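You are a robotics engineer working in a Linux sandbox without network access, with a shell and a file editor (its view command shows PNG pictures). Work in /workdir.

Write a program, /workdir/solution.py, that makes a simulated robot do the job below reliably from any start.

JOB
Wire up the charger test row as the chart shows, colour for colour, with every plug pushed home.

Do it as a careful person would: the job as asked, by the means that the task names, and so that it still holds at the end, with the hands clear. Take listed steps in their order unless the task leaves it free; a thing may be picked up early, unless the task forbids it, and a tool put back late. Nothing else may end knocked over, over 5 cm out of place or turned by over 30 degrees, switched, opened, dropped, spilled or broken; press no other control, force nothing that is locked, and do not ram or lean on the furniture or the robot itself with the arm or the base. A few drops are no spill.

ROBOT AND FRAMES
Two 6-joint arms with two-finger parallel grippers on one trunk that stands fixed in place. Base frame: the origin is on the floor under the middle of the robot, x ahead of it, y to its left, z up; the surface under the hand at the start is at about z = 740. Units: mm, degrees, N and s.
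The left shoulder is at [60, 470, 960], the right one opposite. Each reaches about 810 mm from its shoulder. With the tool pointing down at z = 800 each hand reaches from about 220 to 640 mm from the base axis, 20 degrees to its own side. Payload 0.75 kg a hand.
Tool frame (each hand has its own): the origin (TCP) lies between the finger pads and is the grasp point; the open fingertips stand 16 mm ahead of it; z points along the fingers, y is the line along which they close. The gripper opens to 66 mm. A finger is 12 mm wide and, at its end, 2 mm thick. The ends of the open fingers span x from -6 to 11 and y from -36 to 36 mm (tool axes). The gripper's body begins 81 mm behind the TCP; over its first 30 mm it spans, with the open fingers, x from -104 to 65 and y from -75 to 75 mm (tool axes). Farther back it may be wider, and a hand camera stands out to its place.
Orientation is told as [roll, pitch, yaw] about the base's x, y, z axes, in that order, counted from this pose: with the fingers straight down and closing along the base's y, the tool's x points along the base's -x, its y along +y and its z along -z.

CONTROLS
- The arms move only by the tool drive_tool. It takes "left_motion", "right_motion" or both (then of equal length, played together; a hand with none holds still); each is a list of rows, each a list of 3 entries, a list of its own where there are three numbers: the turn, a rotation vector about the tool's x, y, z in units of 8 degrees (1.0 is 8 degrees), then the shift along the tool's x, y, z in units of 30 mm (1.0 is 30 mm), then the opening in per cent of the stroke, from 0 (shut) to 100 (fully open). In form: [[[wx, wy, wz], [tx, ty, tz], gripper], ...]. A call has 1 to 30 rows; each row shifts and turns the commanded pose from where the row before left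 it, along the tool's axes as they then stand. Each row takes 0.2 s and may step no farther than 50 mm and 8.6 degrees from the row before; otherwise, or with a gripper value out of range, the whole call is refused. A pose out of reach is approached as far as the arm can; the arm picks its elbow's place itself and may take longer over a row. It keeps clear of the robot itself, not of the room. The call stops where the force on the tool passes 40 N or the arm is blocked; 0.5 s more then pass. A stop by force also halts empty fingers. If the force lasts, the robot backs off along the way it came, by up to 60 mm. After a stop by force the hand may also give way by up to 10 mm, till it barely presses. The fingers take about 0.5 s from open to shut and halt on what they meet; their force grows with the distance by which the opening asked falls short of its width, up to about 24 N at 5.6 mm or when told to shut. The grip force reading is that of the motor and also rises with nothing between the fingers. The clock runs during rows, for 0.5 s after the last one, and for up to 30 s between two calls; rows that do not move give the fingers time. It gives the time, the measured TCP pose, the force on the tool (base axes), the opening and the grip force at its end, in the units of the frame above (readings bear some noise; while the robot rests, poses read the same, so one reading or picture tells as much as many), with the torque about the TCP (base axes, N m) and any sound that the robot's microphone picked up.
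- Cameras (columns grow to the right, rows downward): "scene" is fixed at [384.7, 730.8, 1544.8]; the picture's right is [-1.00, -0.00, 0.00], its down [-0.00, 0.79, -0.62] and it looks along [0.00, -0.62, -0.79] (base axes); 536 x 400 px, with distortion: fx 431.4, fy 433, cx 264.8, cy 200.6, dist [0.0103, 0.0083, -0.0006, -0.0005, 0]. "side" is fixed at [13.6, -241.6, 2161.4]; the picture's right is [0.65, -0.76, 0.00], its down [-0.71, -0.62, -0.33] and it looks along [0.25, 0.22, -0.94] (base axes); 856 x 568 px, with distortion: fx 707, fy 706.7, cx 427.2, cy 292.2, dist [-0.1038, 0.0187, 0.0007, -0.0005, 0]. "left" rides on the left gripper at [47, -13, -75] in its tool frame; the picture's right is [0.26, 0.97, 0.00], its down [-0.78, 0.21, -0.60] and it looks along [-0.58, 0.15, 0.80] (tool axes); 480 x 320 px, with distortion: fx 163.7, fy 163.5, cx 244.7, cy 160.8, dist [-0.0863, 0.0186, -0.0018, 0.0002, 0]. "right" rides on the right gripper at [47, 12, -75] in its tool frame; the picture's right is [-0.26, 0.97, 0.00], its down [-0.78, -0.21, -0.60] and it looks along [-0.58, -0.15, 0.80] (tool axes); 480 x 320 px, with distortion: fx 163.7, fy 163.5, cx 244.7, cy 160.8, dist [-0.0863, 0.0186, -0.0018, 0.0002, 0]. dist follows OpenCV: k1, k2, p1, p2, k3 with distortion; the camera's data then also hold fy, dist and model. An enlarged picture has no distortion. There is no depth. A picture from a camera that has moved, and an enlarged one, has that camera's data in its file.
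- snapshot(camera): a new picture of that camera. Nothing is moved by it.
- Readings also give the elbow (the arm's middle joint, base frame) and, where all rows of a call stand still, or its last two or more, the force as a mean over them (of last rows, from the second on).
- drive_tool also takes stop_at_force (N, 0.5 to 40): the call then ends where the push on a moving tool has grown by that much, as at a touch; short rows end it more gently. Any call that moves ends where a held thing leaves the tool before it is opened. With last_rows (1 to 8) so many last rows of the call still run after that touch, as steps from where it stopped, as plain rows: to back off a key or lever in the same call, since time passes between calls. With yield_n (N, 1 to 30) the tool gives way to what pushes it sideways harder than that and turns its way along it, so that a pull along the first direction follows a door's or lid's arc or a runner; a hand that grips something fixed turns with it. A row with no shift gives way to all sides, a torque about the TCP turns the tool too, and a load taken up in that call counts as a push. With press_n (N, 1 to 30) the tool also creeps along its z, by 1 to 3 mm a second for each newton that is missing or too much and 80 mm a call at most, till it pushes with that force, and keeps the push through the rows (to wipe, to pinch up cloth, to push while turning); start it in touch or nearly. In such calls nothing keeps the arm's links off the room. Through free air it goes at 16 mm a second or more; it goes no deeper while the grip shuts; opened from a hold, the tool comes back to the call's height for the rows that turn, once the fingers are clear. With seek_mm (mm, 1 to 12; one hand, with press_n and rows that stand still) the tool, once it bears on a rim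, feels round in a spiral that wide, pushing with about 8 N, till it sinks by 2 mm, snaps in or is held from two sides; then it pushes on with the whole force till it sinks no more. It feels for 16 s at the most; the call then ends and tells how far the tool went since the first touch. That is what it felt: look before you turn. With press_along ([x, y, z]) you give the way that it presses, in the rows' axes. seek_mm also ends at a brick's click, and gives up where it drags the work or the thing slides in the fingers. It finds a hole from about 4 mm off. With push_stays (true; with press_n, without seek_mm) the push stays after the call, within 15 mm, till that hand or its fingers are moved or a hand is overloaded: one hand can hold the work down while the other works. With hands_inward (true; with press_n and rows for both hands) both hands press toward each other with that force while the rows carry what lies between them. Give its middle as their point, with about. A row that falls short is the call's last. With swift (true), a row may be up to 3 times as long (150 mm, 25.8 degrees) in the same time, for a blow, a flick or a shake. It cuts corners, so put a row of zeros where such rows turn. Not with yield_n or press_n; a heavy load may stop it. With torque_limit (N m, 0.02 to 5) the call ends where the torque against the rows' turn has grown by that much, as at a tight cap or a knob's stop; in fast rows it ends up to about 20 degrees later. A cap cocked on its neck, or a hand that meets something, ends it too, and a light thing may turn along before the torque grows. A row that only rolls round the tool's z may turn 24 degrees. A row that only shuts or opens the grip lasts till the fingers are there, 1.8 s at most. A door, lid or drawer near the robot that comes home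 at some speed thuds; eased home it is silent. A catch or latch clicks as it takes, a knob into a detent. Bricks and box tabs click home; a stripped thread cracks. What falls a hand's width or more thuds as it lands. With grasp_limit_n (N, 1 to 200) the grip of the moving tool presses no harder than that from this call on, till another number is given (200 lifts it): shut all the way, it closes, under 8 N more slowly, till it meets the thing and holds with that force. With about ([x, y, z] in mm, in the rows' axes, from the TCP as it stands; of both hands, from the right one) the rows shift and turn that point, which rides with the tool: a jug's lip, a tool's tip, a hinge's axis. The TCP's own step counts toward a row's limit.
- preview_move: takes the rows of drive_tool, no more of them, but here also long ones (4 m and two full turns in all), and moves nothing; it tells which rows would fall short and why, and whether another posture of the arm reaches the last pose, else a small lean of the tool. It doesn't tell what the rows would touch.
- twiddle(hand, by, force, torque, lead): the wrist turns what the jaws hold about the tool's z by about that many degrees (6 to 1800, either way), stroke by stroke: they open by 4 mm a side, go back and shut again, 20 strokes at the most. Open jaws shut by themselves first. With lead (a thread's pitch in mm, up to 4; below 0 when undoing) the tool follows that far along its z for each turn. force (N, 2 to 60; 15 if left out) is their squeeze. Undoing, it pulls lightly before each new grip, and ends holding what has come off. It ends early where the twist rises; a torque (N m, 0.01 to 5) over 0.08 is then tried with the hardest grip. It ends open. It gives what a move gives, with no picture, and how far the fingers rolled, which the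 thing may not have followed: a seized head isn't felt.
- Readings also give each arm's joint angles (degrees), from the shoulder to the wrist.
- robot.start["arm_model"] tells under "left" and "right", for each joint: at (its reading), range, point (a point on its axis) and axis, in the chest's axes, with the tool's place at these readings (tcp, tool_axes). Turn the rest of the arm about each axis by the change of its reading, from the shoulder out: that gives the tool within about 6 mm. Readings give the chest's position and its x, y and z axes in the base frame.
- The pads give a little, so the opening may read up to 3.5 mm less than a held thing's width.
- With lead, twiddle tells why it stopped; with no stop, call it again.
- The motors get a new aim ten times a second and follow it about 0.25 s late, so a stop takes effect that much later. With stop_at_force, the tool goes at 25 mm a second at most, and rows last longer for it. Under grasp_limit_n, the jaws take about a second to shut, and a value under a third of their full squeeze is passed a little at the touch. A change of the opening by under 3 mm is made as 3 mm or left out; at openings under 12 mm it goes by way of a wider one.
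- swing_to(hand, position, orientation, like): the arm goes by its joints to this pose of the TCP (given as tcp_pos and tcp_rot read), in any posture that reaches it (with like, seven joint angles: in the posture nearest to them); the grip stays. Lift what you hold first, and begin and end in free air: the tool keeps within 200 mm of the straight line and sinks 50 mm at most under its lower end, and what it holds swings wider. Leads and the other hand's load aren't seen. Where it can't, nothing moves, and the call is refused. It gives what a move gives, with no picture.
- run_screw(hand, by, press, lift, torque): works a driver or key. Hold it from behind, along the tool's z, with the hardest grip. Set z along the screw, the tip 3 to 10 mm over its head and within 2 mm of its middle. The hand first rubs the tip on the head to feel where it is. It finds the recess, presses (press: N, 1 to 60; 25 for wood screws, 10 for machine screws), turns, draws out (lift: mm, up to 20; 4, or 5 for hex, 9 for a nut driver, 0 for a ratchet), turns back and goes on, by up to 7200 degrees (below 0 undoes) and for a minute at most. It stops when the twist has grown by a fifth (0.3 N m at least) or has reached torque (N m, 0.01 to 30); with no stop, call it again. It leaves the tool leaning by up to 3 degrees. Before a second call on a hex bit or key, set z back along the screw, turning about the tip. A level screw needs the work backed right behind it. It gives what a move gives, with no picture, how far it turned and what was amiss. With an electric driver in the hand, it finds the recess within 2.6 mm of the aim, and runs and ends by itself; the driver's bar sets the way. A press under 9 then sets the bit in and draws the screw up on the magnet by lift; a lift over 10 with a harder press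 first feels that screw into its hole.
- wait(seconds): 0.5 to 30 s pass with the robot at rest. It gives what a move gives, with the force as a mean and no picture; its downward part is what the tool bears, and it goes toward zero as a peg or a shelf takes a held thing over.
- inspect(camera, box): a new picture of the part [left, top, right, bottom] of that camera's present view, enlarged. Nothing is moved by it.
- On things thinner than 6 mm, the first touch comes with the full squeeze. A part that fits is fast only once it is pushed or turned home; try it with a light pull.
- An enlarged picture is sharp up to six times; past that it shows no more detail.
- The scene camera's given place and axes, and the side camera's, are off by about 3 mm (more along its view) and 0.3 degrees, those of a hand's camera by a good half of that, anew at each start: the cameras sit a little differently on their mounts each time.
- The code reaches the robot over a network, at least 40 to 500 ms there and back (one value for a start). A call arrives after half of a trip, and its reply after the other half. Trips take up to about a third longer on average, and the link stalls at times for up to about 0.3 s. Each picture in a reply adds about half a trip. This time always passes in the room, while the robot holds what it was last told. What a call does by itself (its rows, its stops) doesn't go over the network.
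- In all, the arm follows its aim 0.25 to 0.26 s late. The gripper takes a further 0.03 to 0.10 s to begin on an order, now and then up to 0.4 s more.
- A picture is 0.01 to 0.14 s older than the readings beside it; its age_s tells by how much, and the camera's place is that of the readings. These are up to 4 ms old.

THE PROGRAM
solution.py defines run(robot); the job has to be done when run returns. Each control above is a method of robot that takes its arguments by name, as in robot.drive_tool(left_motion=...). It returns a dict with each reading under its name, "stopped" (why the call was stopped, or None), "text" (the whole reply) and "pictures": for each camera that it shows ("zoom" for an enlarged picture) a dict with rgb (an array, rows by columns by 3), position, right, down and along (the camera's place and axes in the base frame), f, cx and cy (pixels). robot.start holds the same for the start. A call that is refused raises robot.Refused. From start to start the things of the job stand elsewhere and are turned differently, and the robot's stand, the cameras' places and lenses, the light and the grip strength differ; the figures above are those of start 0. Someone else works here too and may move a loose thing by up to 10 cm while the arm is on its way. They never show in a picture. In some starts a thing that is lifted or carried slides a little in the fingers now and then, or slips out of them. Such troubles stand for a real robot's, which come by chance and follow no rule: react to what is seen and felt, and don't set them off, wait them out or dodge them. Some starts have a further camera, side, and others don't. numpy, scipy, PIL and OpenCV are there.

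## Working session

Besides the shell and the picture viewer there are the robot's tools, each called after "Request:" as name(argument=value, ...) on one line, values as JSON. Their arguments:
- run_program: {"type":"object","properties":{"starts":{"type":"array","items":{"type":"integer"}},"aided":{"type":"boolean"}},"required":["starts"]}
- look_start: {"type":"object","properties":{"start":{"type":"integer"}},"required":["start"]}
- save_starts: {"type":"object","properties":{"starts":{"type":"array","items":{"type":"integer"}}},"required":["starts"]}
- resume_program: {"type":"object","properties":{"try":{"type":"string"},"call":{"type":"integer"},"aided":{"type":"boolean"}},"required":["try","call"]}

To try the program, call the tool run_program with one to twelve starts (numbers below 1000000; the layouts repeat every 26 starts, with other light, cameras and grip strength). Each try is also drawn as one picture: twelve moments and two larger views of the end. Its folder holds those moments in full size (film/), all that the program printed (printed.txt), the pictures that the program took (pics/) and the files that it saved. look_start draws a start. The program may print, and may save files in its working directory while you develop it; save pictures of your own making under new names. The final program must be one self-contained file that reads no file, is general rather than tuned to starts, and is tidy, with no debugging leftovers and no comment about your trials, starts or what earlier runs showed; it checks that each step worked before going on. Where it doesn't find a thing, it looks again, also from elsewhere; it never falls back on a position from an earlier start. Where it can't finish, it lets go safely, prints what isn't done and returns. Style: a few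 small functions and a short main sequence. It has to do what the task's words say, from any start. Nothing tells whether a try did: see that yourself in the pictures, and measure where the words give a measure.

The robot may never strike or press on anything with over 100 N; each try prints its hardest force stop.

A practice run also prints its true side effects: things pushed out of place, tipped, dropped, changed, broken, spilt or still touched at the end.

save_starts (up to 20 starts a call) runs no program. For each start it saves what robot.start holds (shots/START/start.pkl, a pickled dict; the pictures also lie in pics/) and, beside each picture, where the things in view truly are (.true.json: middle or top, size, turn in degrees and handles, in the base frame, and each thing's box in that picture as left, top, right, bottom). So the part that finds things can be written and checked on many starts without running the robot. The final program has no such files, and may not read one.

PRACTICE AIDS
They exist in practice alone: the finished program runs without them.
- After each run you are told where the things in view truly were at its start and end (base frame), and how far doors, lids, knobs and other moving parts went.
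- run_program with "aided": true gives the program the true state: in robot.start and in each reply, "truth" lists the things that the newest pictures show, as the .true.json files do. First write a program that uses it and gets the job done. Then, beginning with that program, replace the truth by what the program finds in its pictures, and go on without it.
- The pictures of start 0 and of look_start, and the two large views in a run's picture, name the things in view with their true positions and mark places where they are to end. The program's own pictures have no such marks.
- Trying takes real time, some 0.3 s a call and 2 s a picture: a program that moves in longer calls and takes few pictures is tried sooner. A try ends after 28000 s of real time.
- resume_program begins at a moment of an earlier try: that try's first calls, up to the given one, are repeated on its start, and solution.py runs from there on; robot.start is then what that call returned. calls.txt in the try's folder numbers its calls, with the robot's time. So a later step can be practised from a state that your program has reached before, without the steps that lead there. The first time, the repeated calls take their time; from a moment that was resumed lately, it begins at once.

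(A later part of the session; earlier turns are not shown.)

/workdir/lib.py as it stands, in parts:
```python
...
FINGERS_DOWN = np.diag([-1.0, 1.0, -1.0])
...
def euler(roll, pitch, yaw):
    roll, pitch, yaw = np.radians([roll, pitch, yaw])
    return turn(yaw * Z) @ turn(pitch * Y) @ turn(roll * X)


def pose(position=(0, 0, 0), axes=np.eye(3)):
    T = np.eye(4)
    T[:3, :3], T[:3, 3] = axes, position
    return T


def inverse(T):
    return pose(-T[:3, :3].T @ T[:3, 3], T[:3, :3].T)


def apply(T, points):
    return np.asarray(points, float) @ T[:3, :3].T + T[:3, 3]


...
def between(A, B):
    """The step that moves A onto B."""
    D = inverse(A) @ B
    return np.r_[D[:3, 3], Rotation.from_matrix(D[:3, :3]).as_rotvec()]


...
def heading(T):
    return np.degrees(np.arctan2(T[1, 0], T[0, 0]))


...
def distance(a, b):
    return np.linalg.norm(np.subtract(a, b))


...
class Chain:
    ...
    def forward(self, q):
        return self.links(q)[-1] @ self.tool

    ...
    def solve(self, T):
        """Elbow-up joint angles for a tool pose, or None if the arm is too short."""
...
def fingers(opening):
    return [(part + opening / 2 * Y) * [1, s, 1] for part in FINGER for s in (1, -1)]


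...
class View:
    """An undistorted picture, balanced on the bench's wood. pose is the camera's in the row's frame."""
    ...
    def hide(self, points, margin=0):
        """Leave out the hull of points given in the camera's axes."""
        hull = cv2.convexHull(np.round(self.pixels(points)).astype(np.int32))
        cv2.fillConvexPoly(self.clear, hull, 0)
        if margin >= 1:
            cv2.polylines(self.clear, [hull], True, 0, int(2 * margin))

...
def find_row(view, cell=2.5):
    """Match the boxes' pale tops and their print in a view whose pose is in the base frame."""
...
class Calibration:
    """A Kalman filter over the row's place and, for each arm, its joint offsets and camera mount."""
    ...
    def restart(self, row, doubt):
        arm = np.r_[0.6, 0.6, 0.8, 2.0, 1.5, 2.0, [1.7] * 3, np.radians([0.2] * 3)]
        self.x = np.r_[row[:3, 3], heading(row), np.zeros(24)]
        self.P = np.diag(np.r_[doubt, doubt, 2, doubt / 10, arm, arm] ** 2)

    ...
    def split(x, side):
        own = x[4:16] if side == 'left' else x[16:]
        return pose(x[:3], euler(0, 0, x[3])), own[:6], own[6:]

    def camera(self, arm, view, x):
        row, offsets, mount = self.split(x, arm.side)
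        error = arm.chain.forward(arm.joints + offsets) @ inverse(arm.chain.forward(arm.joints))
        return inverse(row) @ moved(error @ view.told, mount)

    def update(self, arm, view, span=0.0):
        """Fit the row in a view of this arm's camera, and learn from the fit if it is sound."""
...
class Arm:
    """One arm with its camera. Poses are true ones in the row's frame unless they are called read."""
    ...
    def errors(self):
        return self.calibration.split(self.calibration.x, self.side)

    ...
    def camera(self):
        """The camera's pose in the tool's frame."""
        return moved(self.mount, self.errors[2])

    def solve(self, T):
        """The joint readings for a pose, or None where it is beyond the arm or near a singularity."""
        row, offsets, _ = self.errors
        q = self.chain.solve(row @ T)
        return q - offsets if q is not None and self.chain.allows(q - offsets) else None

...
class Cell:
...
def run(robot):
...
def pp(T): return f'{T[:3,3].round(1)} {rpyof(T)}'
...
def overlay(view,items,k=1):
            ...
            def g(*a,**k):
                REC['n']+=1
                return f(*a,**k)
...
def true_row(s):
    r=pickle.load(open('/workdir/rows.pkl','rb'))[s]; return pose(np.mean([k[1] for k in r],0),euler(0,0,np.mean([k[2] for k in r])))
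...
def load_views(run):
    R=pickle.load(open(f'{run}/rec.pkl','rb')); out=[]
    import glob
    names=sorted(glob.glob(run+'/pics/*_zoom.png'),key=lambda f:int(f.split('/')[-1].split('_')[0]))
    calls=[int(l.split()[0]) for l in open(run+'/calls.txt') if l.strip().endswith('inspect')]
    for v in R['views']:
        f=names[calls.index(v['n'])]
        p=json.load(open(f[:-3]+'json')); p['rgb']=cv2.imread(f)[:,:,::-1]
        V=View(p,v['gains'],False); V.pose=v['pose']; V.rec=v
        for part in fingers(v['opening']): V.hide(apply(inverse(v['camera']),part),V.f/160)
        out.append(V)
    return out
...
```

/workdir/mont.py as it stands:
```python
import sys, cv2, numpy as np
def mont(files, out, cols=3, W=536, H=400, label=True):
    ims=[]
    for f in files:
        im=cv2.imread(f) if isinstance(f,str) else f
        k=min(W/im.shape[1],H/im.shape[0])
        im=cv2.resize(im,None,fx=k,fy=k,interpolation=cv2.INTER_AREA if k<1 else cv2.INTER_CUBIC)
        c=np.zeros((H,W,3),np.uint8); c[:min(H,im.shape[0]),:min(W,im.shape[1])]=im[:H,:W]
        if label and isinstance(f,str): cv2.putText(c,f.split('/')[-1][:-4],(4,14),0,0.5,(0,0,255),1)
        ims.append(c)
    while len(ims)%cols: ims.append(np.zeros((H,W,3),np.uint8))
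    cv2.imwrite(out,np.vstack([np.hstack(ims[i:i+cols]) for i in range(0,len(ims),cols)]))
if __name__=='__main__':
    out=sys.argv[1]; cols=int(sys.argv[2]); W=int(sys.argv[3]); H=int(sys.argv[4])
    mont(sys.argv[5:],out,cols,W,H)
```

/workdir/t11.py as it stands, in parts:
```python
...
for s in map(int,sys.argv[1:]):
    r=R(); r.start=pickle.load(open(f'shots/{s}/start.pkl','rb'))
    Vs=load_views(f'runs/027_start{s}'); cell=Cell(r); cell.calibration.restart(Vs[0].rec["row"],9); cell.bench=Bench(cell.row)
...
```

```bash
cd /workdir && df -h . | tail -1; cat > cr.py <<'E'
from lib import *
import glob,re
class Fake:
    def __init__(s,start): s.start=start
def load(run):
    s=int(run.split('start')[1]); start=pickle.load(open(f'shots/{s}/start.pkl','rb'))
    R=pickle.load(open(f'{run}/rec.pkl','rb'))
    names=sorted(glob.glob(run+'/pics/*_zoom.png'),key=lambda f:int(f.split('/')[-1].split('_')[0]))
    times=[float(l.split()[1]) for l in open(run+'/calls.txt') if l.strip().endswith('inspect')]
    L=[l for l in open(run+'/o.txt') if l.startswith(('cal ','row '))]
    def pic(f):
        p=json.load(open(f[:-3]+'json')); p['rgb']=cv2.imread(f)[:,:,::-1]; return p
    rows=[pic(f) for l,f in zip(L,names) if l.startswith('row')]
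    out=[]
    for l,f,t in zip(L,names,times):
        if l.startswith('cal'):
            side=l.split()[1]; d=[d for d in R['drives'] if d[0]==side and d[5]<=t+0.06][-1]
            out.append((side,d[2],d[6],pic(f)))
    return s,start,rows,out
def setup(start):
    cal=Calibration(); arms={side:Arm(Fake(start),side,cal) for side in('left','right')}
    return cal,arms
def mkview(arm,rec):
    side,q,op,p=rec; arm.joints=q; arm.opening=op
    view=View(p,arm.gains,True); arm.gains=view.gains
    view.pose=arm.calibration.camera(arm,view,arm.calibration.x)
    for part in fingers(op): view.hide(apply(inverse(arm.camera),part),view.f/160)
    return view
def replay(start,recs,row,doubt,pics=None):
    cal,arms=setup(start); cal.restart(row,doubt); sound=Counter()
    for i,rec in enumerate(recs):
        arm=arms[rec[0]]; v=mkview(arm,rec); g=v.pose
        fit=cal.update(arm,v,span=(7,3,2,2,2,2,2)[sound[arm.side]]); sound[arm.side]+=fit is not None
        print(arm.side,fit and (fit.found,round(fit.share,2)),arm.errors[1],pp(arm.errors[0]),'step',(between(g,v.pose)*[1,1,1,57,57,57]).round(1))
        if pics: cv2.imwrite(f'{pics}{i:02d}.png',overlay(v,[(v.pose,row_outline,(0,255,0))],2))
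if __name__=='__main__':
    s,start,rows,recs=load(sys.argv[1]); print('true',pp(true_row(s%26)))
    G=[find_row(View(p)) for p in rows]
    for sc,row in G[:1]+G[2:]:
        print('guess',sc,pp(row)); replay(start,recs,row,25,'/tmp/c')
E
python3 cr.py runs/037_start89 && python3 mont.py /tmp/m.png 3 640 427 /tmp/c0[0-5].png
```

```text
/dev/vda        252G   13G   69G  16% /
true [476.4  24.1 740. ] [ 0.  0. -6.]
guess 0.5078279376029968 [484.6  12.7 740. ] [ 0.   0.  -6.5]
left (146, 0.94) [ 0.32 -0.11 -0.19  0.57 -1.2  -2.65] [500.9  24.3 740.1] [ 0.   0.  -3.1] step [-5.2  2.4  1.5 -0.8 -4.9  3.9]
left (266, 0.8) [ 0.15  0.1  -0.23  0.07 -1.36 -4.91] [485.8  23.5 740.1] [ 0.   0.  -5.8] step [-2.7  0.7  7.8 -0.4  1.   1.1]
left (362, 0.77) [ 0.15  0.35 -0.37  0.5  -1.9  -5.76] [484.6  21.2 739.6] [ 0.   0.  -6.3] step [ 1.3 -0.3 -0.9 -0.5  0.7  0.4]
left (167, 0.94) [ 0.07  0.41 -0.48  0.5  -1.9  -5.86] [485.4  22.6 740. ] [ 0.   0.  -6.4] step [ 0.5 -1.1 -1.6  0.1 -0.  -0.1]
left (161, 0.86) [ 0.1   0.39 -0.45  0.52 -1.91 -5.88] [485.2  22.3 739.7] [ 0.   0.  -6.4] step [ 0.6  0.2 -0.2  0.1 -0.  -0. ]
right (144, 0.92) [-0.53 -0.09 -0.08  0.35 -0.87  1.04] [484.8  22.8 739.8] [ 0.   0.  -6.4] step [ 1.   3.9  2.7 -0.3 -0.3  2. ]
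right (218, 0.84) [-0.2  -0.02 -0.37 -0.27 -0.86  1.7 ] [486.3  23.5 740. ] [ 0.   0.  -6.3] step [ 2.7 -0.6 -1.  -0.4  0.2  0.2]
right (346, 0.71) [-0.3   0.03 -0.21 -0.01 -1.08  1.5 ] [486.4  23.3 739.1] [ 0.   0.  -6.2] step [ 1.   0.7 -0.2 -0.2 -0.3  0.2]
right (146, 0.91) [-0.33  0.18 -0.3   0.1  -1.11  1.28] [486.7  23.3 739. ] [ 0.   0.  -6.1] step [-0.7 -0.8 -0.2 -0.  -0.1 -0.3]
right (151, 0.96) [-0.32  0.13 -0.21  0.13 -1.13  1.29] [486.5  23.1 738.9] [ 0.   0.  -6.2] step [-0.4  0.2  0.   0.  -0.  -0.1]
right (150, 0.98) [-0.32  0.1  -0.21  0.12 -1.13  1.29] [486.5  23.2 739. ] [ 0.   0.  -6.2] step [-0.3 -0.3  0.   0.   0.   0. ]
right (128, 0.91) [-0.43  0.18 -0.33  0.04 -1.12  1.16] [487.1  23.1 738.9] [ 0.   0.  -6.1] step [ 1.   0.1  0.5 -0.1  0.1  0.1]
guess 0.5428411960601807 [489.4  45.4 740. ] [ 0.  0. -2.]
left (146, 0.94) [ 0.08 -0.14 -0.15  0.49 -1.22 -0.96] [511.3  29.8 740.1] [ 0.  0. -1.] step [19.2 -7.3 -7.8 -0.9 -2.1  0.6]
left (227, 0.64) [-0.24 -0.73 -0.08  1.09 -1.49 -4.49] [505.3  23.3 741.1] [ 0.   0.  -2.7] step [ 4.9  3.1  2.6 -0.8 -0.7  1.1]
left None [-0.24 -0.73 -0.08  1.09 -1.49 -4.49] [505.3  23.3 741.1] [ 0.   0.  -2.7] step [0. 0. 0. 0. 0. 0.]
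left (145, 0.85) [-0.3  -0.61 -0.16  1.16 -2.06 -5.12] [501.7  22.  741.3] [ 0.   0.  -3.4] step [-2.3 -2.3 -2.1  0.6 -0.  -0.1]
left (151, 0.78) [-0.32 -0.6  -0.13  1.19 -2.01 -5.01] [501.7  22.6 741.3] [ 0.   0.  -3.2] step [-0.6 -0.1  0.5  0.1  0.1  0.1]
right (89, 0.43) [-0.11 -0.78 -0.97 -1.68 -3.16 -1.4 ] [501.9  24.1 741. ] [ 0.   0.  -3.2] step [ 4.7 12.5  1.4 -3.9  4.1  0.3]
right None [-0.11 -0.78 -0.97 -1.68 -3.16 -1.4 ] [501.9  24.1 741. ] [ 0.   0.  -3.2] step [0. 0. 0. 0. 0. 0.]
right None [-0.11 -0.78 -0.97 -1.68 -3.16 -1.4 ] [501.9  24.1 741. ] [ 0.   0.  -3.2] step [0. 0. 0. 0. 0. 0.]
right None [-0.11 -0.78 -0.97 -1.68 -3.16 -1.4 ] [501.9  24.1 741. ] [ 0.   0.  -3.2] step [0. 0. 0. 0. 0. 0.]
right None [-0.11 -0.78 -0.97 -1.68 -3.16 -1.4 ] [501.9  24.1 741. ] [ 0.   0.  -3.2] step [0. 0. 0. 0. 0. 0.]
right (76, 0.43) [ 0.01 -1.11 -0.73 -1.72 -2.84 -1.3 ] [503.1  22.7 741.6] [ 0.  0. -3.] step [ 5.  -1.4 -0.8  0.   0.2  0.2]
right None [ 0.01 -1.11 -0.73 -1.72 -2.84 -1.3 ] [503.1  22.7 741.6] [ 0.  0. -3.] step [0. 0. 0. 0. 0. 0.]
```

View /tmp/m.png

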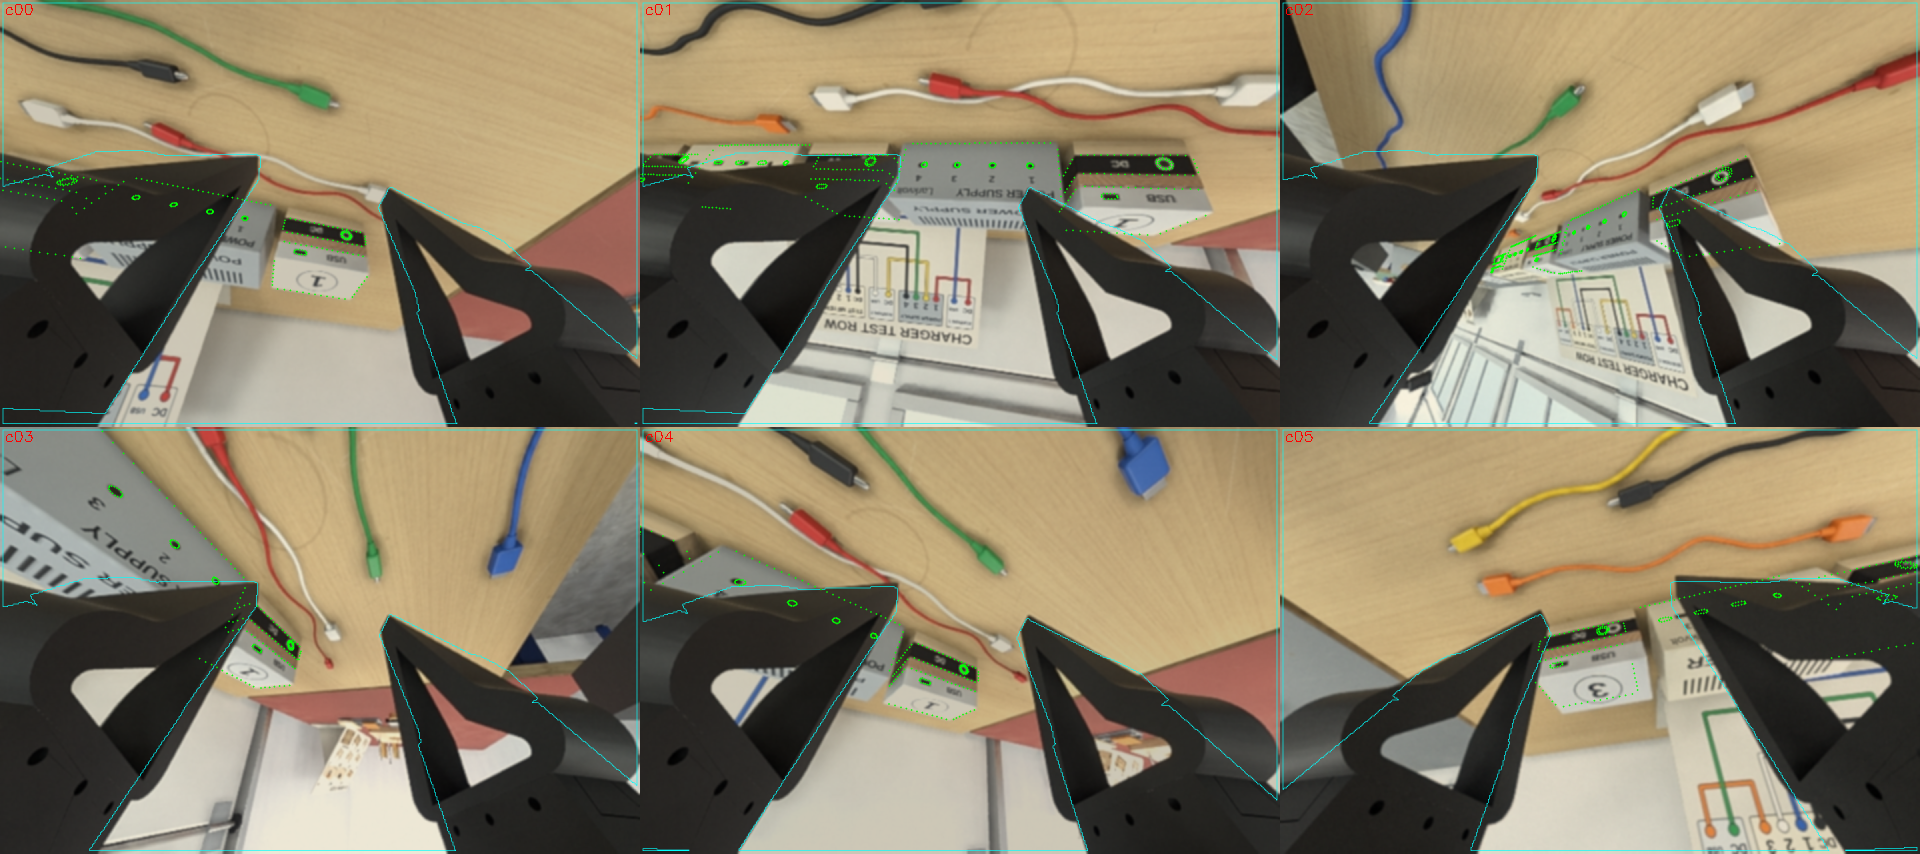

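```bash
cd /workdir && cat > cs.py <<'E'
import re,glob,numpy as np
np.set_printoptions(precision=2,suppress=True,linewidth=200)
O={};G={}
for f in sorted(glob.glob('runs/0[23]*/o.txt')):
    s=int(f.split('start')[1].split('/')[0]); last={}; g={}; row=None
    for l in open(f):
        if l.startswith('cal '):
            b=[np.array(x.split(),float) for x in re.findall(r'\[(.*?)\]',l)]; last[l.split()[1]]=b[0]; row=np.r_[b[1][:2],b[2][2]]
        elif l.startswith('row '):
            b=[np.array(x.split(),float) for x in re.findall(r'\[(.*?)\]',l)]; g[l.split()[1]]=np.r_[float(l.split()[2]),b[0][:2],b[1][2]]
    if len(last)==2 and s!=89:
        O[s]=last; G[s]={k:np.r_[v[0],v[1:]-row] for k,v in g.items()}
A=np.array([v for o in O.values() for v in o.values()]); print(len(A),'rms',np.sqrt((A**2).mean(0)),'max',abs(A).max(0))
for c in('scene','left','right','side'):
    B=np.array([g[c] for g in G.values() if c in g])
    if not len(B): continue
    near=np.hypot(B[:,1],B[:,2])<80
    print(c,len(B),'far',[(round(b[0],2)) for b in B[~near]],'score q',np.quantile(B[near,0],[0,.1,.5,1]),'rms',np.sqrt((B[near,1:]**2).mean(0)),'max',abs(B[near,1:]).max(0))
    if c=='scene': print(B[near][np.argsort(B[near,0])][:12])
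E
python3 cs.py
```

```text
140 rms [0.64 0.31 0.43 2.3  1.27 2.33] max [2.23 1.37 1.83 7.18 3.21 6.46]
scene 70 far [np.float64(0.51), np.float64(0.53)] score q [0.54 0.69 0.98 1.51] rms [6.97 7.93 1.23] max [18.5 26.1  8.1]
[[  0.54  11.4    9.5    1.5 ]
 [  0.57   3.6   10.5    8.1 ]
 [  0.58  -2.8    6.4   -0.7 ]
 [  0.62   1.5   20.4   -0.3 ]
 [  0.64 -11.7   -4.9   -0.8 ]
 [  0.68 -13.     7.6   -0.7 ]
 [  0.68   0.     1.    -1.3 ]
 [  0.7   -4.5    2.9   -0.6 ]
 [  0.71  -9.    -2.8   -0.6 ]
 [  0.73  -2.3    4.8   -0.4 ]
 [  0.73  -2.7    0.    -0.9 ]
 [  0.76 -18.5    1.3    0.1 ]]
left 51 far [np.float64(0.41), np.float64(0.42), np.float64(0.41), np.float64(0.52), np.float64(0.47), np.float64(0.48), np.float64(0.67), np.float64(0.46)] score q [0.41 0.49 0.6  0.74] rms [17.12 13.81  4.29] max [34.9 37.5 10.3]
right 51 far [np.float64(0.4), np.float64(0.46), np.float64(0.46), np.float64(0.44), np.float64(0.44), np.float64(0.5), np.float64(0.43), np.float64(0.48), np.float64(0.46), np.float64(0.42), np.float64(0.38), np.float64(0.37)] score q [0.43 0.45 0.55 0.78] rms [19.22 14.55  4.52] max [41.8 42.5  8.4]
side 6 far [] score q [1.1  1.13 1.37 1.48] rms [3.39 4.68 0.58] max [5.6 9.9 0.9]
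```

```bash
cd /workdir && cat > ce.py <<'E'
from cr import *
import os
runs=[r for r in sorted(glob.glob('runs/03[67]_*')) if os.path.exists('shots/'+r.split('start')[1])]
runs=list({r.split('start')[1]:r for r in runs}.values())
def one(start,recs,row,P,least,spans=(7,3,2,2,2,2,2,2)):
    cal,arms=setup(start); cal.restart(row,P[0]); cal.P[3,3]=P[1]**2
    for k in (4,16):
        for j,sd in zip((3,4,5),P[2]): cal.P[k+j,k+j]=sd**2
    sound=Counter(); sh=[]; merit=0
    for rec in recs:
        arm=arms[rec[0]]
        if sound[arm.side]==4: continue
        v=mkview(arm,rec); keep=cal.x.copy(),cal.P.copy()
        fit=cal.update(arm,v,span=spans[sound[arm.side]])
        if fit and fit.share<least: cal.x,cal.P=keep; fit=None
        sound[arm.side]+=fit is not None; sh.append(round(fit.share,2) if fit else 0); merit+=fit.merit if fit else 0
    return cal,arms,sh,merit,min(sound['left'],sound['right'])
def err(a,b):
    e=[]
    for side,sg in(('left',1),('right',-1)):
        for x,y,t in((-40,300,30),(-200,100,10),(-40,-50,30)):
            q=a[side].solve(pose([x,sg*y,30],euler(0,-t,0)@FINGERS_DOWN))
            if q is None: continue
            T=[inverse(c[side].errors[0])@c[side].chain.forward(q+c[side].errors[1]) for c in(a,b)]
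            e.append(distance(T[0][:3,3],T[1][:3,3]))
    return max(e)
if __name__=='__main__':
  rng=np.random.default_rng(int(sys.argv[1]))
  for run in runs[int(sys.argv[1])::2]:
    s,start,rows,recs=load(run); T=true_row(s%26)
    _,ref,sh,m,_=one(start,recs,T,(9,0.9,(2,1.5,2)),0.4); print(s,'ref',sh,round(m),flush=True)
    G=[find_row(View(p))[1] for p in rows[1:]]; G=[g for g in G if distance(g[:3,3],T[:3,3])<80]
    G+=[pose(T[:3,3]+np.r_[rng.normal(0,18,2),0],euler(0,0,heading(T)+rng.normal(0,4.5))) for _ in range(4-len(G))]
    for g in G:
        out=[]
        for P,least in(((25,2.5,(2,1.5,2)),0.4),((25,5,(2.5,1.5,2.5)),0.58)):
            cal,arms,sh,m,n=one(start,recs,g,P,least); out.append(f'n{n} e{err(ref,arms):5.1f} m{m:5.0f} min{min(sh):.2f}')
        cal2,arms2,sh,m,n=one(start,recs,arms['left'].errors[0],(12,2,(2.5,1.5,2.5)),0.58); out.append(f'n{n} e{err(ref,arms2):5.1f} m{m:5.0f} min{min(sh):.2f}')
        print('  ',(g[:2,3]-T[:2,3]).round(),round(heading(g)-heading(T),1),' | '.join(out),flush=True)
E
(OMP_NUM_THREADS=1 OPENBLAS_NUM_THREADS=1 python3 ce.py 0 > /tmp/ce0.txt 2>&1 &  OMP_NUM_THREADS=1 OPENBLAS_NUM_THREADS=1 python3 ce.py 1 > /tmp/ce1.txt 2>&1; wait); cat /tmp/ce0.txt /tmp/ce1.txt
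```

```text
39 ref [0.92, 0.71, 0.77, 0.93, 0.9, 0.75, 0.75, 0.98] 967
   [-26.   2.] 8.5 n0 e 20.0 m  479 min0.00 | n0 e 13.8 m  480 min0.00 | n4 e  0.5 m  969 min0.72
   [ 9. 15.] 2.5 n4 e  0.6 m  970 min0.73 | n4 e  0.6 m  969 min0.72 | n4 e  0.8 m  968 min0.71
   [ 2. -2.] 2.9 n4 e  0.5 m  969 min0.72 | n4 e  0.4 m  967 min0.73 | n4 e  0.7 m  969 min0.71
   [  2. -10.] 1.6 n4 e  0.3 m  969 min0.72 | n4 e  0.3 m  968 min0.72 | n4 e  0.7 m  968 min0.71
42 ref [0.93, 0.73, 0.8, 0.96, 0.89, 0.7, 0.76, 0.97] 1005
   [-10.   4.] -0.5 n4 e  0.2 m 1007 min0.70 | n4 e  0.3 m 1012 min0.70 | n4 e  0.5 m 1009 min0.71
   [20. -1.] 5.5 n3 e  9.2 m  755 min0.00 | n4 e  8.7 m  915 min0.62 | n4 e  0.4 m 1009 min0.70
   [23. 17.] -3.2 n4 e  1.0 m 1010 min0.70 | n4 e  1.2 m 1007 min0.70 | n4 e  0.5 m 1009 min0.70
   [-23. -11.] 0.2 n4 e  0.3 m 1007 min0.70 | n4 e  0.3 m 1008 min0.70 | n4 e  0.5 m 1011 min0.71
44 ref [0.94, 0.75, 0.79, 0.92, 0.91, 0.68, 0.7, 0.97] 899
   [-7. -5.] -0.5 n4 e  0.2 m  898 min0.69 | n4 e  0.2 m  897 min0.69 | n4 e  0.7 m  902 min0.69
   [12. 14.] 1.0 n4 e  0.4 m  898 min0.68 | n4 e  0.4 m  898 min0.68 | n4 e  0.6 m  902 min0.69
   [-42.  -4.] -5.6 n4 e  1.1 m  899 min0.68 | n4 e  1.1 m  899 min0.68 | n4 e  0.6 m  902 min0.69
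   [-13. -10.] -1.4 n4 e  0.1 m  899 min0.69 | n4 e  0.2 m  899 min0.69 | n4 e  0.7 m  902 min0.69
47 ref [0.91, 0.66, 0.71, 0.9, 0.93, 0.78, 0.73, 0.95] 859
   [ 7. 19.] -0.6 n4 e  0.1 m  860 min0.66 | n4 e  0.2 m  860 min0.66 | n4 e  0.7 m  864 min0.65
   [ 25. -12.] 1.6 n4 e  0.3 m  855 min0.65 | n4 e  0.3 m  856 min0.65 | n4 e  0.7 m  864 min0.65
   [16.  2.] -3.3 n4 e  0.5 m  854 min0.66 | n4 e  0.5 m  859 min0.66 | n4 e  0.7 m  862 min0.65
   [-17.  -8.] 1.0 n2 e  5.4 m  512 min0.00 | n4 e  0.7 m  830 min0.66 | n4 e  0.7 m  863 min0.65
50 ref [0.95, 0.68, 0.81, 0.95, 0.83, 0.8, 0.69, 0.98] 966
   [ 24. -31.] 7.0 n2 e 22.8 m  605 min0.00 | n4 e  1.6 m  956 min0.67 | n4 e  0.3 m  964 min0.68
   [-18.  -4.] -0.7 n4 e  0.4 m  964 min0.68 | n4 e  0.3 m  966 min0.68 | n4 e  0.3 m  965 min0.68
   [10.  4.] 1.6 n4 e  0.4 m  963 min0.69 | n4 e  0.4 m  965 min0.69 | n4 e  0.3 m  964 min0.68
   [-12.  -2.] 3.5 n4 e  0.6 m  965 min0.68 | n4 e  0.4 m  965 min0.68 | n4 e  0.4 m  964 min0.68
66 ref [0.65, 0, 0, 0, 0.95, 0.81, 0.72, 0.96] 514
   [-15.  10.] -2.0 n4 e  3.4 m  892 min0.65 | n4 e  3.4 m  893 min0.65 | n4 e  3.4 m  893 min0.66
   [-25.  -6.] -2.0 n1 e  1.3 m  513 min0.00 | n1 e 25.8 m   86 min0.00 | n4 e  3.5 m  893 min0.64
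   [ 27. -23.] 6.8 n4 e  4.0 m  877 min0.63 | n4 e  4.2 m  882 min0.65 | n1 e  1.3 m  515 min0.00
   [24. 14.] 1.2 n1 e  0.5 m  513 min0.00 | n1 e  1.9 m  512 min0.00 | n4 e  3.4 m  892 min0.65
82 ref [0.94, 0.76, 0.76, 0.93, 0.97, 0.83, 0.76, 0.98] 1015
   [13. -1.] -6.5 n4 e  1.3 m  973 min0.63 | n3 e  2.5 m  928 min0.00 | n4 e  0.3 m 1011 min0.75
   [22. 15.] -0.5 n4 e  0.1 m 1015 min0.75 | n4 e  0.2 m 1016 min0.75 | n4 e  0.3 m 1011 min0.75
   [-6. 26.] 8.8 n1 e 37.2 m  253 min0.00 | n0 e  8.2 m  526 min0.00 | n4 e  0.2 m 1012 min0.74
   [32. 24.] 1.6 n4 e  0.5 m 1017 min0.76 | n4 e  0.9 m 1018 min0.76 | n4 e  0.3 m 1014 min0.75
84 ref [0.9, 0.74, 0.8, 0.93, 0.94, 0.71, 0.71, 0.96] 956
   [-11.  12.] 1.0 n4 e  0.3 m  952 min0.71 | n4 e  0.3 m  951 min0.71 | n4 e  0.6 m  947 min0.70
   [-22.  -0.] 3.0 n4 e  0.6 m  955 min0.71 | n4 e  0.5 m  952 min0.70 | n4 e  0.6 m  947 min0.70
   [-23.   7.] 1.9 n4 e  0.5 m  953 min0.71 | n4 e  0.4 m  951 min0.71 | n4 e  0.7 m  947 min0.71
   [ 13. -21.] -3.0 n4 e  0.4 m  953 min0.71 | n4 e  0.4 m  953 min0.71 | n4 e  0.6 m  948 min0.70
86 ref [0.77, 0.69, 0.74, 0.95, 0.94, 0.77, 0.76, 0.96] 935
   [-20.  -7.] -8.0 n4 e  0.8 m  936 min0.70 | n4 e  0.4 m  934 min0.71 | n4 e  0.4 m  932 min0.70
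   [ -8. -21.] 7.8 n2 e 64.2 m  118 min0.00 | n0 e  4.4 m  478 min0.00 | n4 e  0.6 m  934 min0.70
   [-9.  6.] -1.2 n4 e  4.8 m  978 min0.72 | n4 e  4.7 m  980 min0.72 | n4 e  0.4 m  933 min0.69
   [29. 24.] 2.9 n4 e  4.2 m  979 min0.73 | n4 e  4.1 m  979 min0.73 | n4 e  0.4 m  933 min0.70
88 ref [0.81, 0.81, 0.77, 0.94, 0.97, 0.73, 0.7, 0.94] 896
   [-5.  4.] -3.5 n4 e  3.9 m  926 min0.71 | n4 e  3.9 m  923 min0.70 | n4 e  3.8 m  917 min0.70
   [-4. 17.] -5.0 n4 e  4.9 m  932 min0.72 | n4 e  4.9 m  927 min0.70 | n4 e  3.8 m  917 min0.70
   [-40.   1.] 3.1 n2 e 48.0 m  129 min0.00 | n0 e  4.2 m  454 min0.00 | n4 e  0.6 m  906 min0.72
   [ 18. -11.] 8.2 n3 e  6.3 m  641 min0.00 | n3 e  5.6 m  821 min0.00 | n4 e  3.8 m  918 min0.70
41 ref [0.92, 0.7, 0.78, 0.95, 0.92, 0.78, 0.71, 0.98] 952
   [ 21. -13.] -0.5 n3 e  6.1 m  720 min0.00 | n3 e  6.1 m  723 min0.00 | n3 e  6.4 m  725 min0.00
   [-9. -9.] -5.0 n4 e  0.5 m  959 min0.70 | n4 e  0.4 m  957 min0.70 | n4 e  0.5 m  957 min0.70
   [ 6. 15.] 1.5 n4 e  0.3 m  953 min0.70 | n4 e  0.3 m  953 min0.70 | n4 e  0.6 m  957 min0.70
   [-23.  16.] 2.0 n4 e 12.1 m  705 min0.43 | n3 e  2.4 m  817 min0.00 | n4 e  0.6 m  958 min0.70
43 ref [0.77, 0, 0.71, 0.92, 0.93, 0.77, 0.79, 0.97] 794
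   [-27. -12.] 8.5 n0 e  9.4 m  469 min0.00 | n0 e  3.0 m  471 min0.00 | n4 e  1.9 m  928 min0.72
   [ 4. 34.] -3.5 n4 e  0.7 m  917 min0.70 | n4 e  0.8 m  921 min0.72 | n4 e  2.0 m  929 min0.73
   [-10.  10.] 1.6 n3 e  0.3 m  797 min0.00 | n3 e  0.4 m  795 min0.00 | n4 e  2.1 m  928 min0.72
   [5. 1.] 2.5 n3 e  0.4 m  789 min0.00 | n3 e  0.3 m  788 min0.00 | n4 e  2.1 m  927 min0.72
45 ref [0.95, 0.7, 0.8, 0.96, 0.96, 0.84, 0.79, 0.97] 1012
   [1. 8.] 1.0 n4 e  0.3 m 1014 min0.69 | n4 e  0.3 m 1014 min0.69 | n4 e  0.3 m 1012 min0.69
   [10.  0.] 4.0 n4 e  0.5 m 1012 min0.69 | n4 e  0.4 m 1015 min0.69 | n4 e  0.3 m 1013 min0.69
   [-13.  -3.] -2.2 n4 e  0.2 m 1011 min0.69 | n4 e  0.3 m 1011 min0.69 | n4 e  0.3 m 1011 min0.69
   [11.  1.] -1.3 n4 e  0.2 m 1010 min0.69 | n4 e  0.2 m 1012 min0.69 | n4 e  0.3 m 1012 min0.69
49 ref [0.93, 0.69, 0.76, 0.93, 0.94, 0.75, 0.74, 0.99] 936
   [-6. -0.] 1.0 n2 e 11.8 m  544 min0.00 | n1 e 13.1 m  396 min0.00 | n4 e  0.2 m  935 min0.69
   [-14.   1.] -2.0 n4 e  0.1 m  935 min0.69 | n4 e  0.1 m  934 min0.69 | n4 e  0.5 m  936 min0.69
   [-14.  -5.] 0.0 n4 e  0.1 m  934 min0.69 | n4 e  0.1 m  934 min0.69 | n4 e  0.5 m  935 min0.69
   [-5. 23.] 4.5 n4 e  0.9 m  934 min0.69 | n4 e  0.8 m  933 min0.69 | n4 e  0.5 m  937 min0.69
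51 ref [0.98, 0.84, 0.81, 0.98, 0.82, 0.72, 0.6, 0.93] 911
   [ -3. -22.] 5.5 n4 e  2.4 m  895 min0.61 | n4 e  2.4 m  896 min0.60 | n4 e  0.5 m  907 min0.60
   [-24. -32.] -5.0 n4 e  9.4 m  737 min0.00 | n3 e  8.8 m  642 min0.00 | n3 e  7.1 m  635 min0.00
   [-49. -34.] -0.8 n2 e 47.7 m  276 min0.00 | n0 e 60.8 m   86 min0.00 | n4 e  1.1 m  918 min0.59
   [-8.  4.] 1.0 n4 e  4.7 m  866 min0.60 | n4 e  4.9 m  865 min0.60 | n4 e  0.5 m  906 min0.60
72 ref [0.54, 0, 0, 0, 0.82, 0.73, 0.77, 0.99] 529
   [ -7. -19.] -2.0 n1 e  1.5 m  519 min0.00 | n3 e  5.3 m  830 min0.00 | n4 e  5.5 m  902 min0.68
   [-18.   3.] -5.0 n4 e  5.1 m  894 min0.68 | n4 e  5.0 m  901 min0.68 | n4 e  5.5 m  900 min0.68
   [ 38. -20.] -1.7 n4 e  5.5 m  905 min0.68 | n4 e  5.6 m  906 min0.68 | n4 e  5.5 m  903 min0.67
   [37. 12.] 3.0 n1 e  1.0 m  531 min0.00 | n2 e 16.3 m  647 min0.00 | n4 e  5.7 m  904 min0.67
83 ref [0.81, 0.77, 0.75, 0.95, 0.91, 0.73, 0.68, 0.95] 886
   [14. 14.] -3.5 n4 e  1.5 m  882 min0.69 | n4 e  1.4 m  881 min0.69 | n4 e  0.4 m  893 min0.68
   [ -9. -30.] 0.8 n4 e  0.3 m  884 min0.69 | n4 e  0.3 m  883 min0.68 | n4 e  0.4 m  892 min0.68
   [  2. -22.] -3.1 n4 e  1.1 m  897 min0.68 | n4 e  0.9 m  899 min0.68 | n4 e  0.4 m  894 min0.68
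   [ -1. -17.] -0.4 n4 e  0.3 m  889 min0.68 | n4 e  0.3 m  894 min0.68 | n4 e  0.4 m  893 min0.68
85 ref [0.73, 0.84, 0.81, 0.96, 0.97, 0.74, 0.67, 0.95] 877
   [  2. -11.] -6.5 n4 e  2.2 m  851 min0.66 | n4 e  0.8 m  860 min0.68 | n4 e  0.7 m  874 min0.68
   [-4. -9.] -2.0 n4 e  0.3 m  874 min0.68 | n4 e  0.3 m  878 min0.68 | n4 e  0.7 m  871 min0.67
   [2. 1.] -2.3 n4 e  0.3 m  876 min0.68 | n4 e  0.4 m  875 min0.68 | n4 e  0.7 m  874 min0.68
   [11. 16.] 1.4 n4 e  0.6 m  876 min0.68 | n4 e  0.6 m  877 min0.68 | n4 e  0.7 m  871 min0.67
87 ref [0.88, 0.69, 0.78, 0.98, 0.94, 0.68, 0.67, 0.95] 882
   [-2. 17.] -6.5 n2 e 47.0 m  286 min0.00 | n3 e  3.6 m  774 min0.00 | n4 e  0.5 m  887 min0.67
   [-15.  13.] -2.3 n4 e  5.6 m  847 min0.67 | n0 e 70.8 m   61 min0.00 | n1 e 62.5 m   95 min0.00
   [ 16. -19.] 4.1 n4 e  0.7 m  856 min0.67 | n4 e  0.7 m  858 min0.67 | n4 e  0.7 m  885 min0.67
   [ -0. -22.] -1.4 n4 e  0.6 m  878 min0.66 | n4 e  3.7 m  860 min0.66 | n4 e  0.9 m  884 min0.67
89 ref [0.94, 0.8, 0.76, 0.93, 0.92, 0.84, 0.71, 0.91] 957
   [-3. -3.] 1.0 n4 e 10.4 m  880 min0.64 | n4 e 10.5 m  880 min0.63 | n4 e  0.3 m  957 min0.71
   [13. 21.] 4.0 n2 e 33.9 m  381 min0.00 | n4 e 11.7 m  712 min0.00 | n4 e  0.3 m  958 min0.71
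   [1. 5.] -4.4 n4 e  1.0 m  951 min0.71 | n4 e  1.0 m  953 min0.71 | n4 e  0.3 m  956 min0.71
   [-20.   4.] -2.1 n4 e  0.4 m  952 min0.72 | n4 e  0.6 m  950 min0.72 | n4 e  0.3 m  955 min0.71
```

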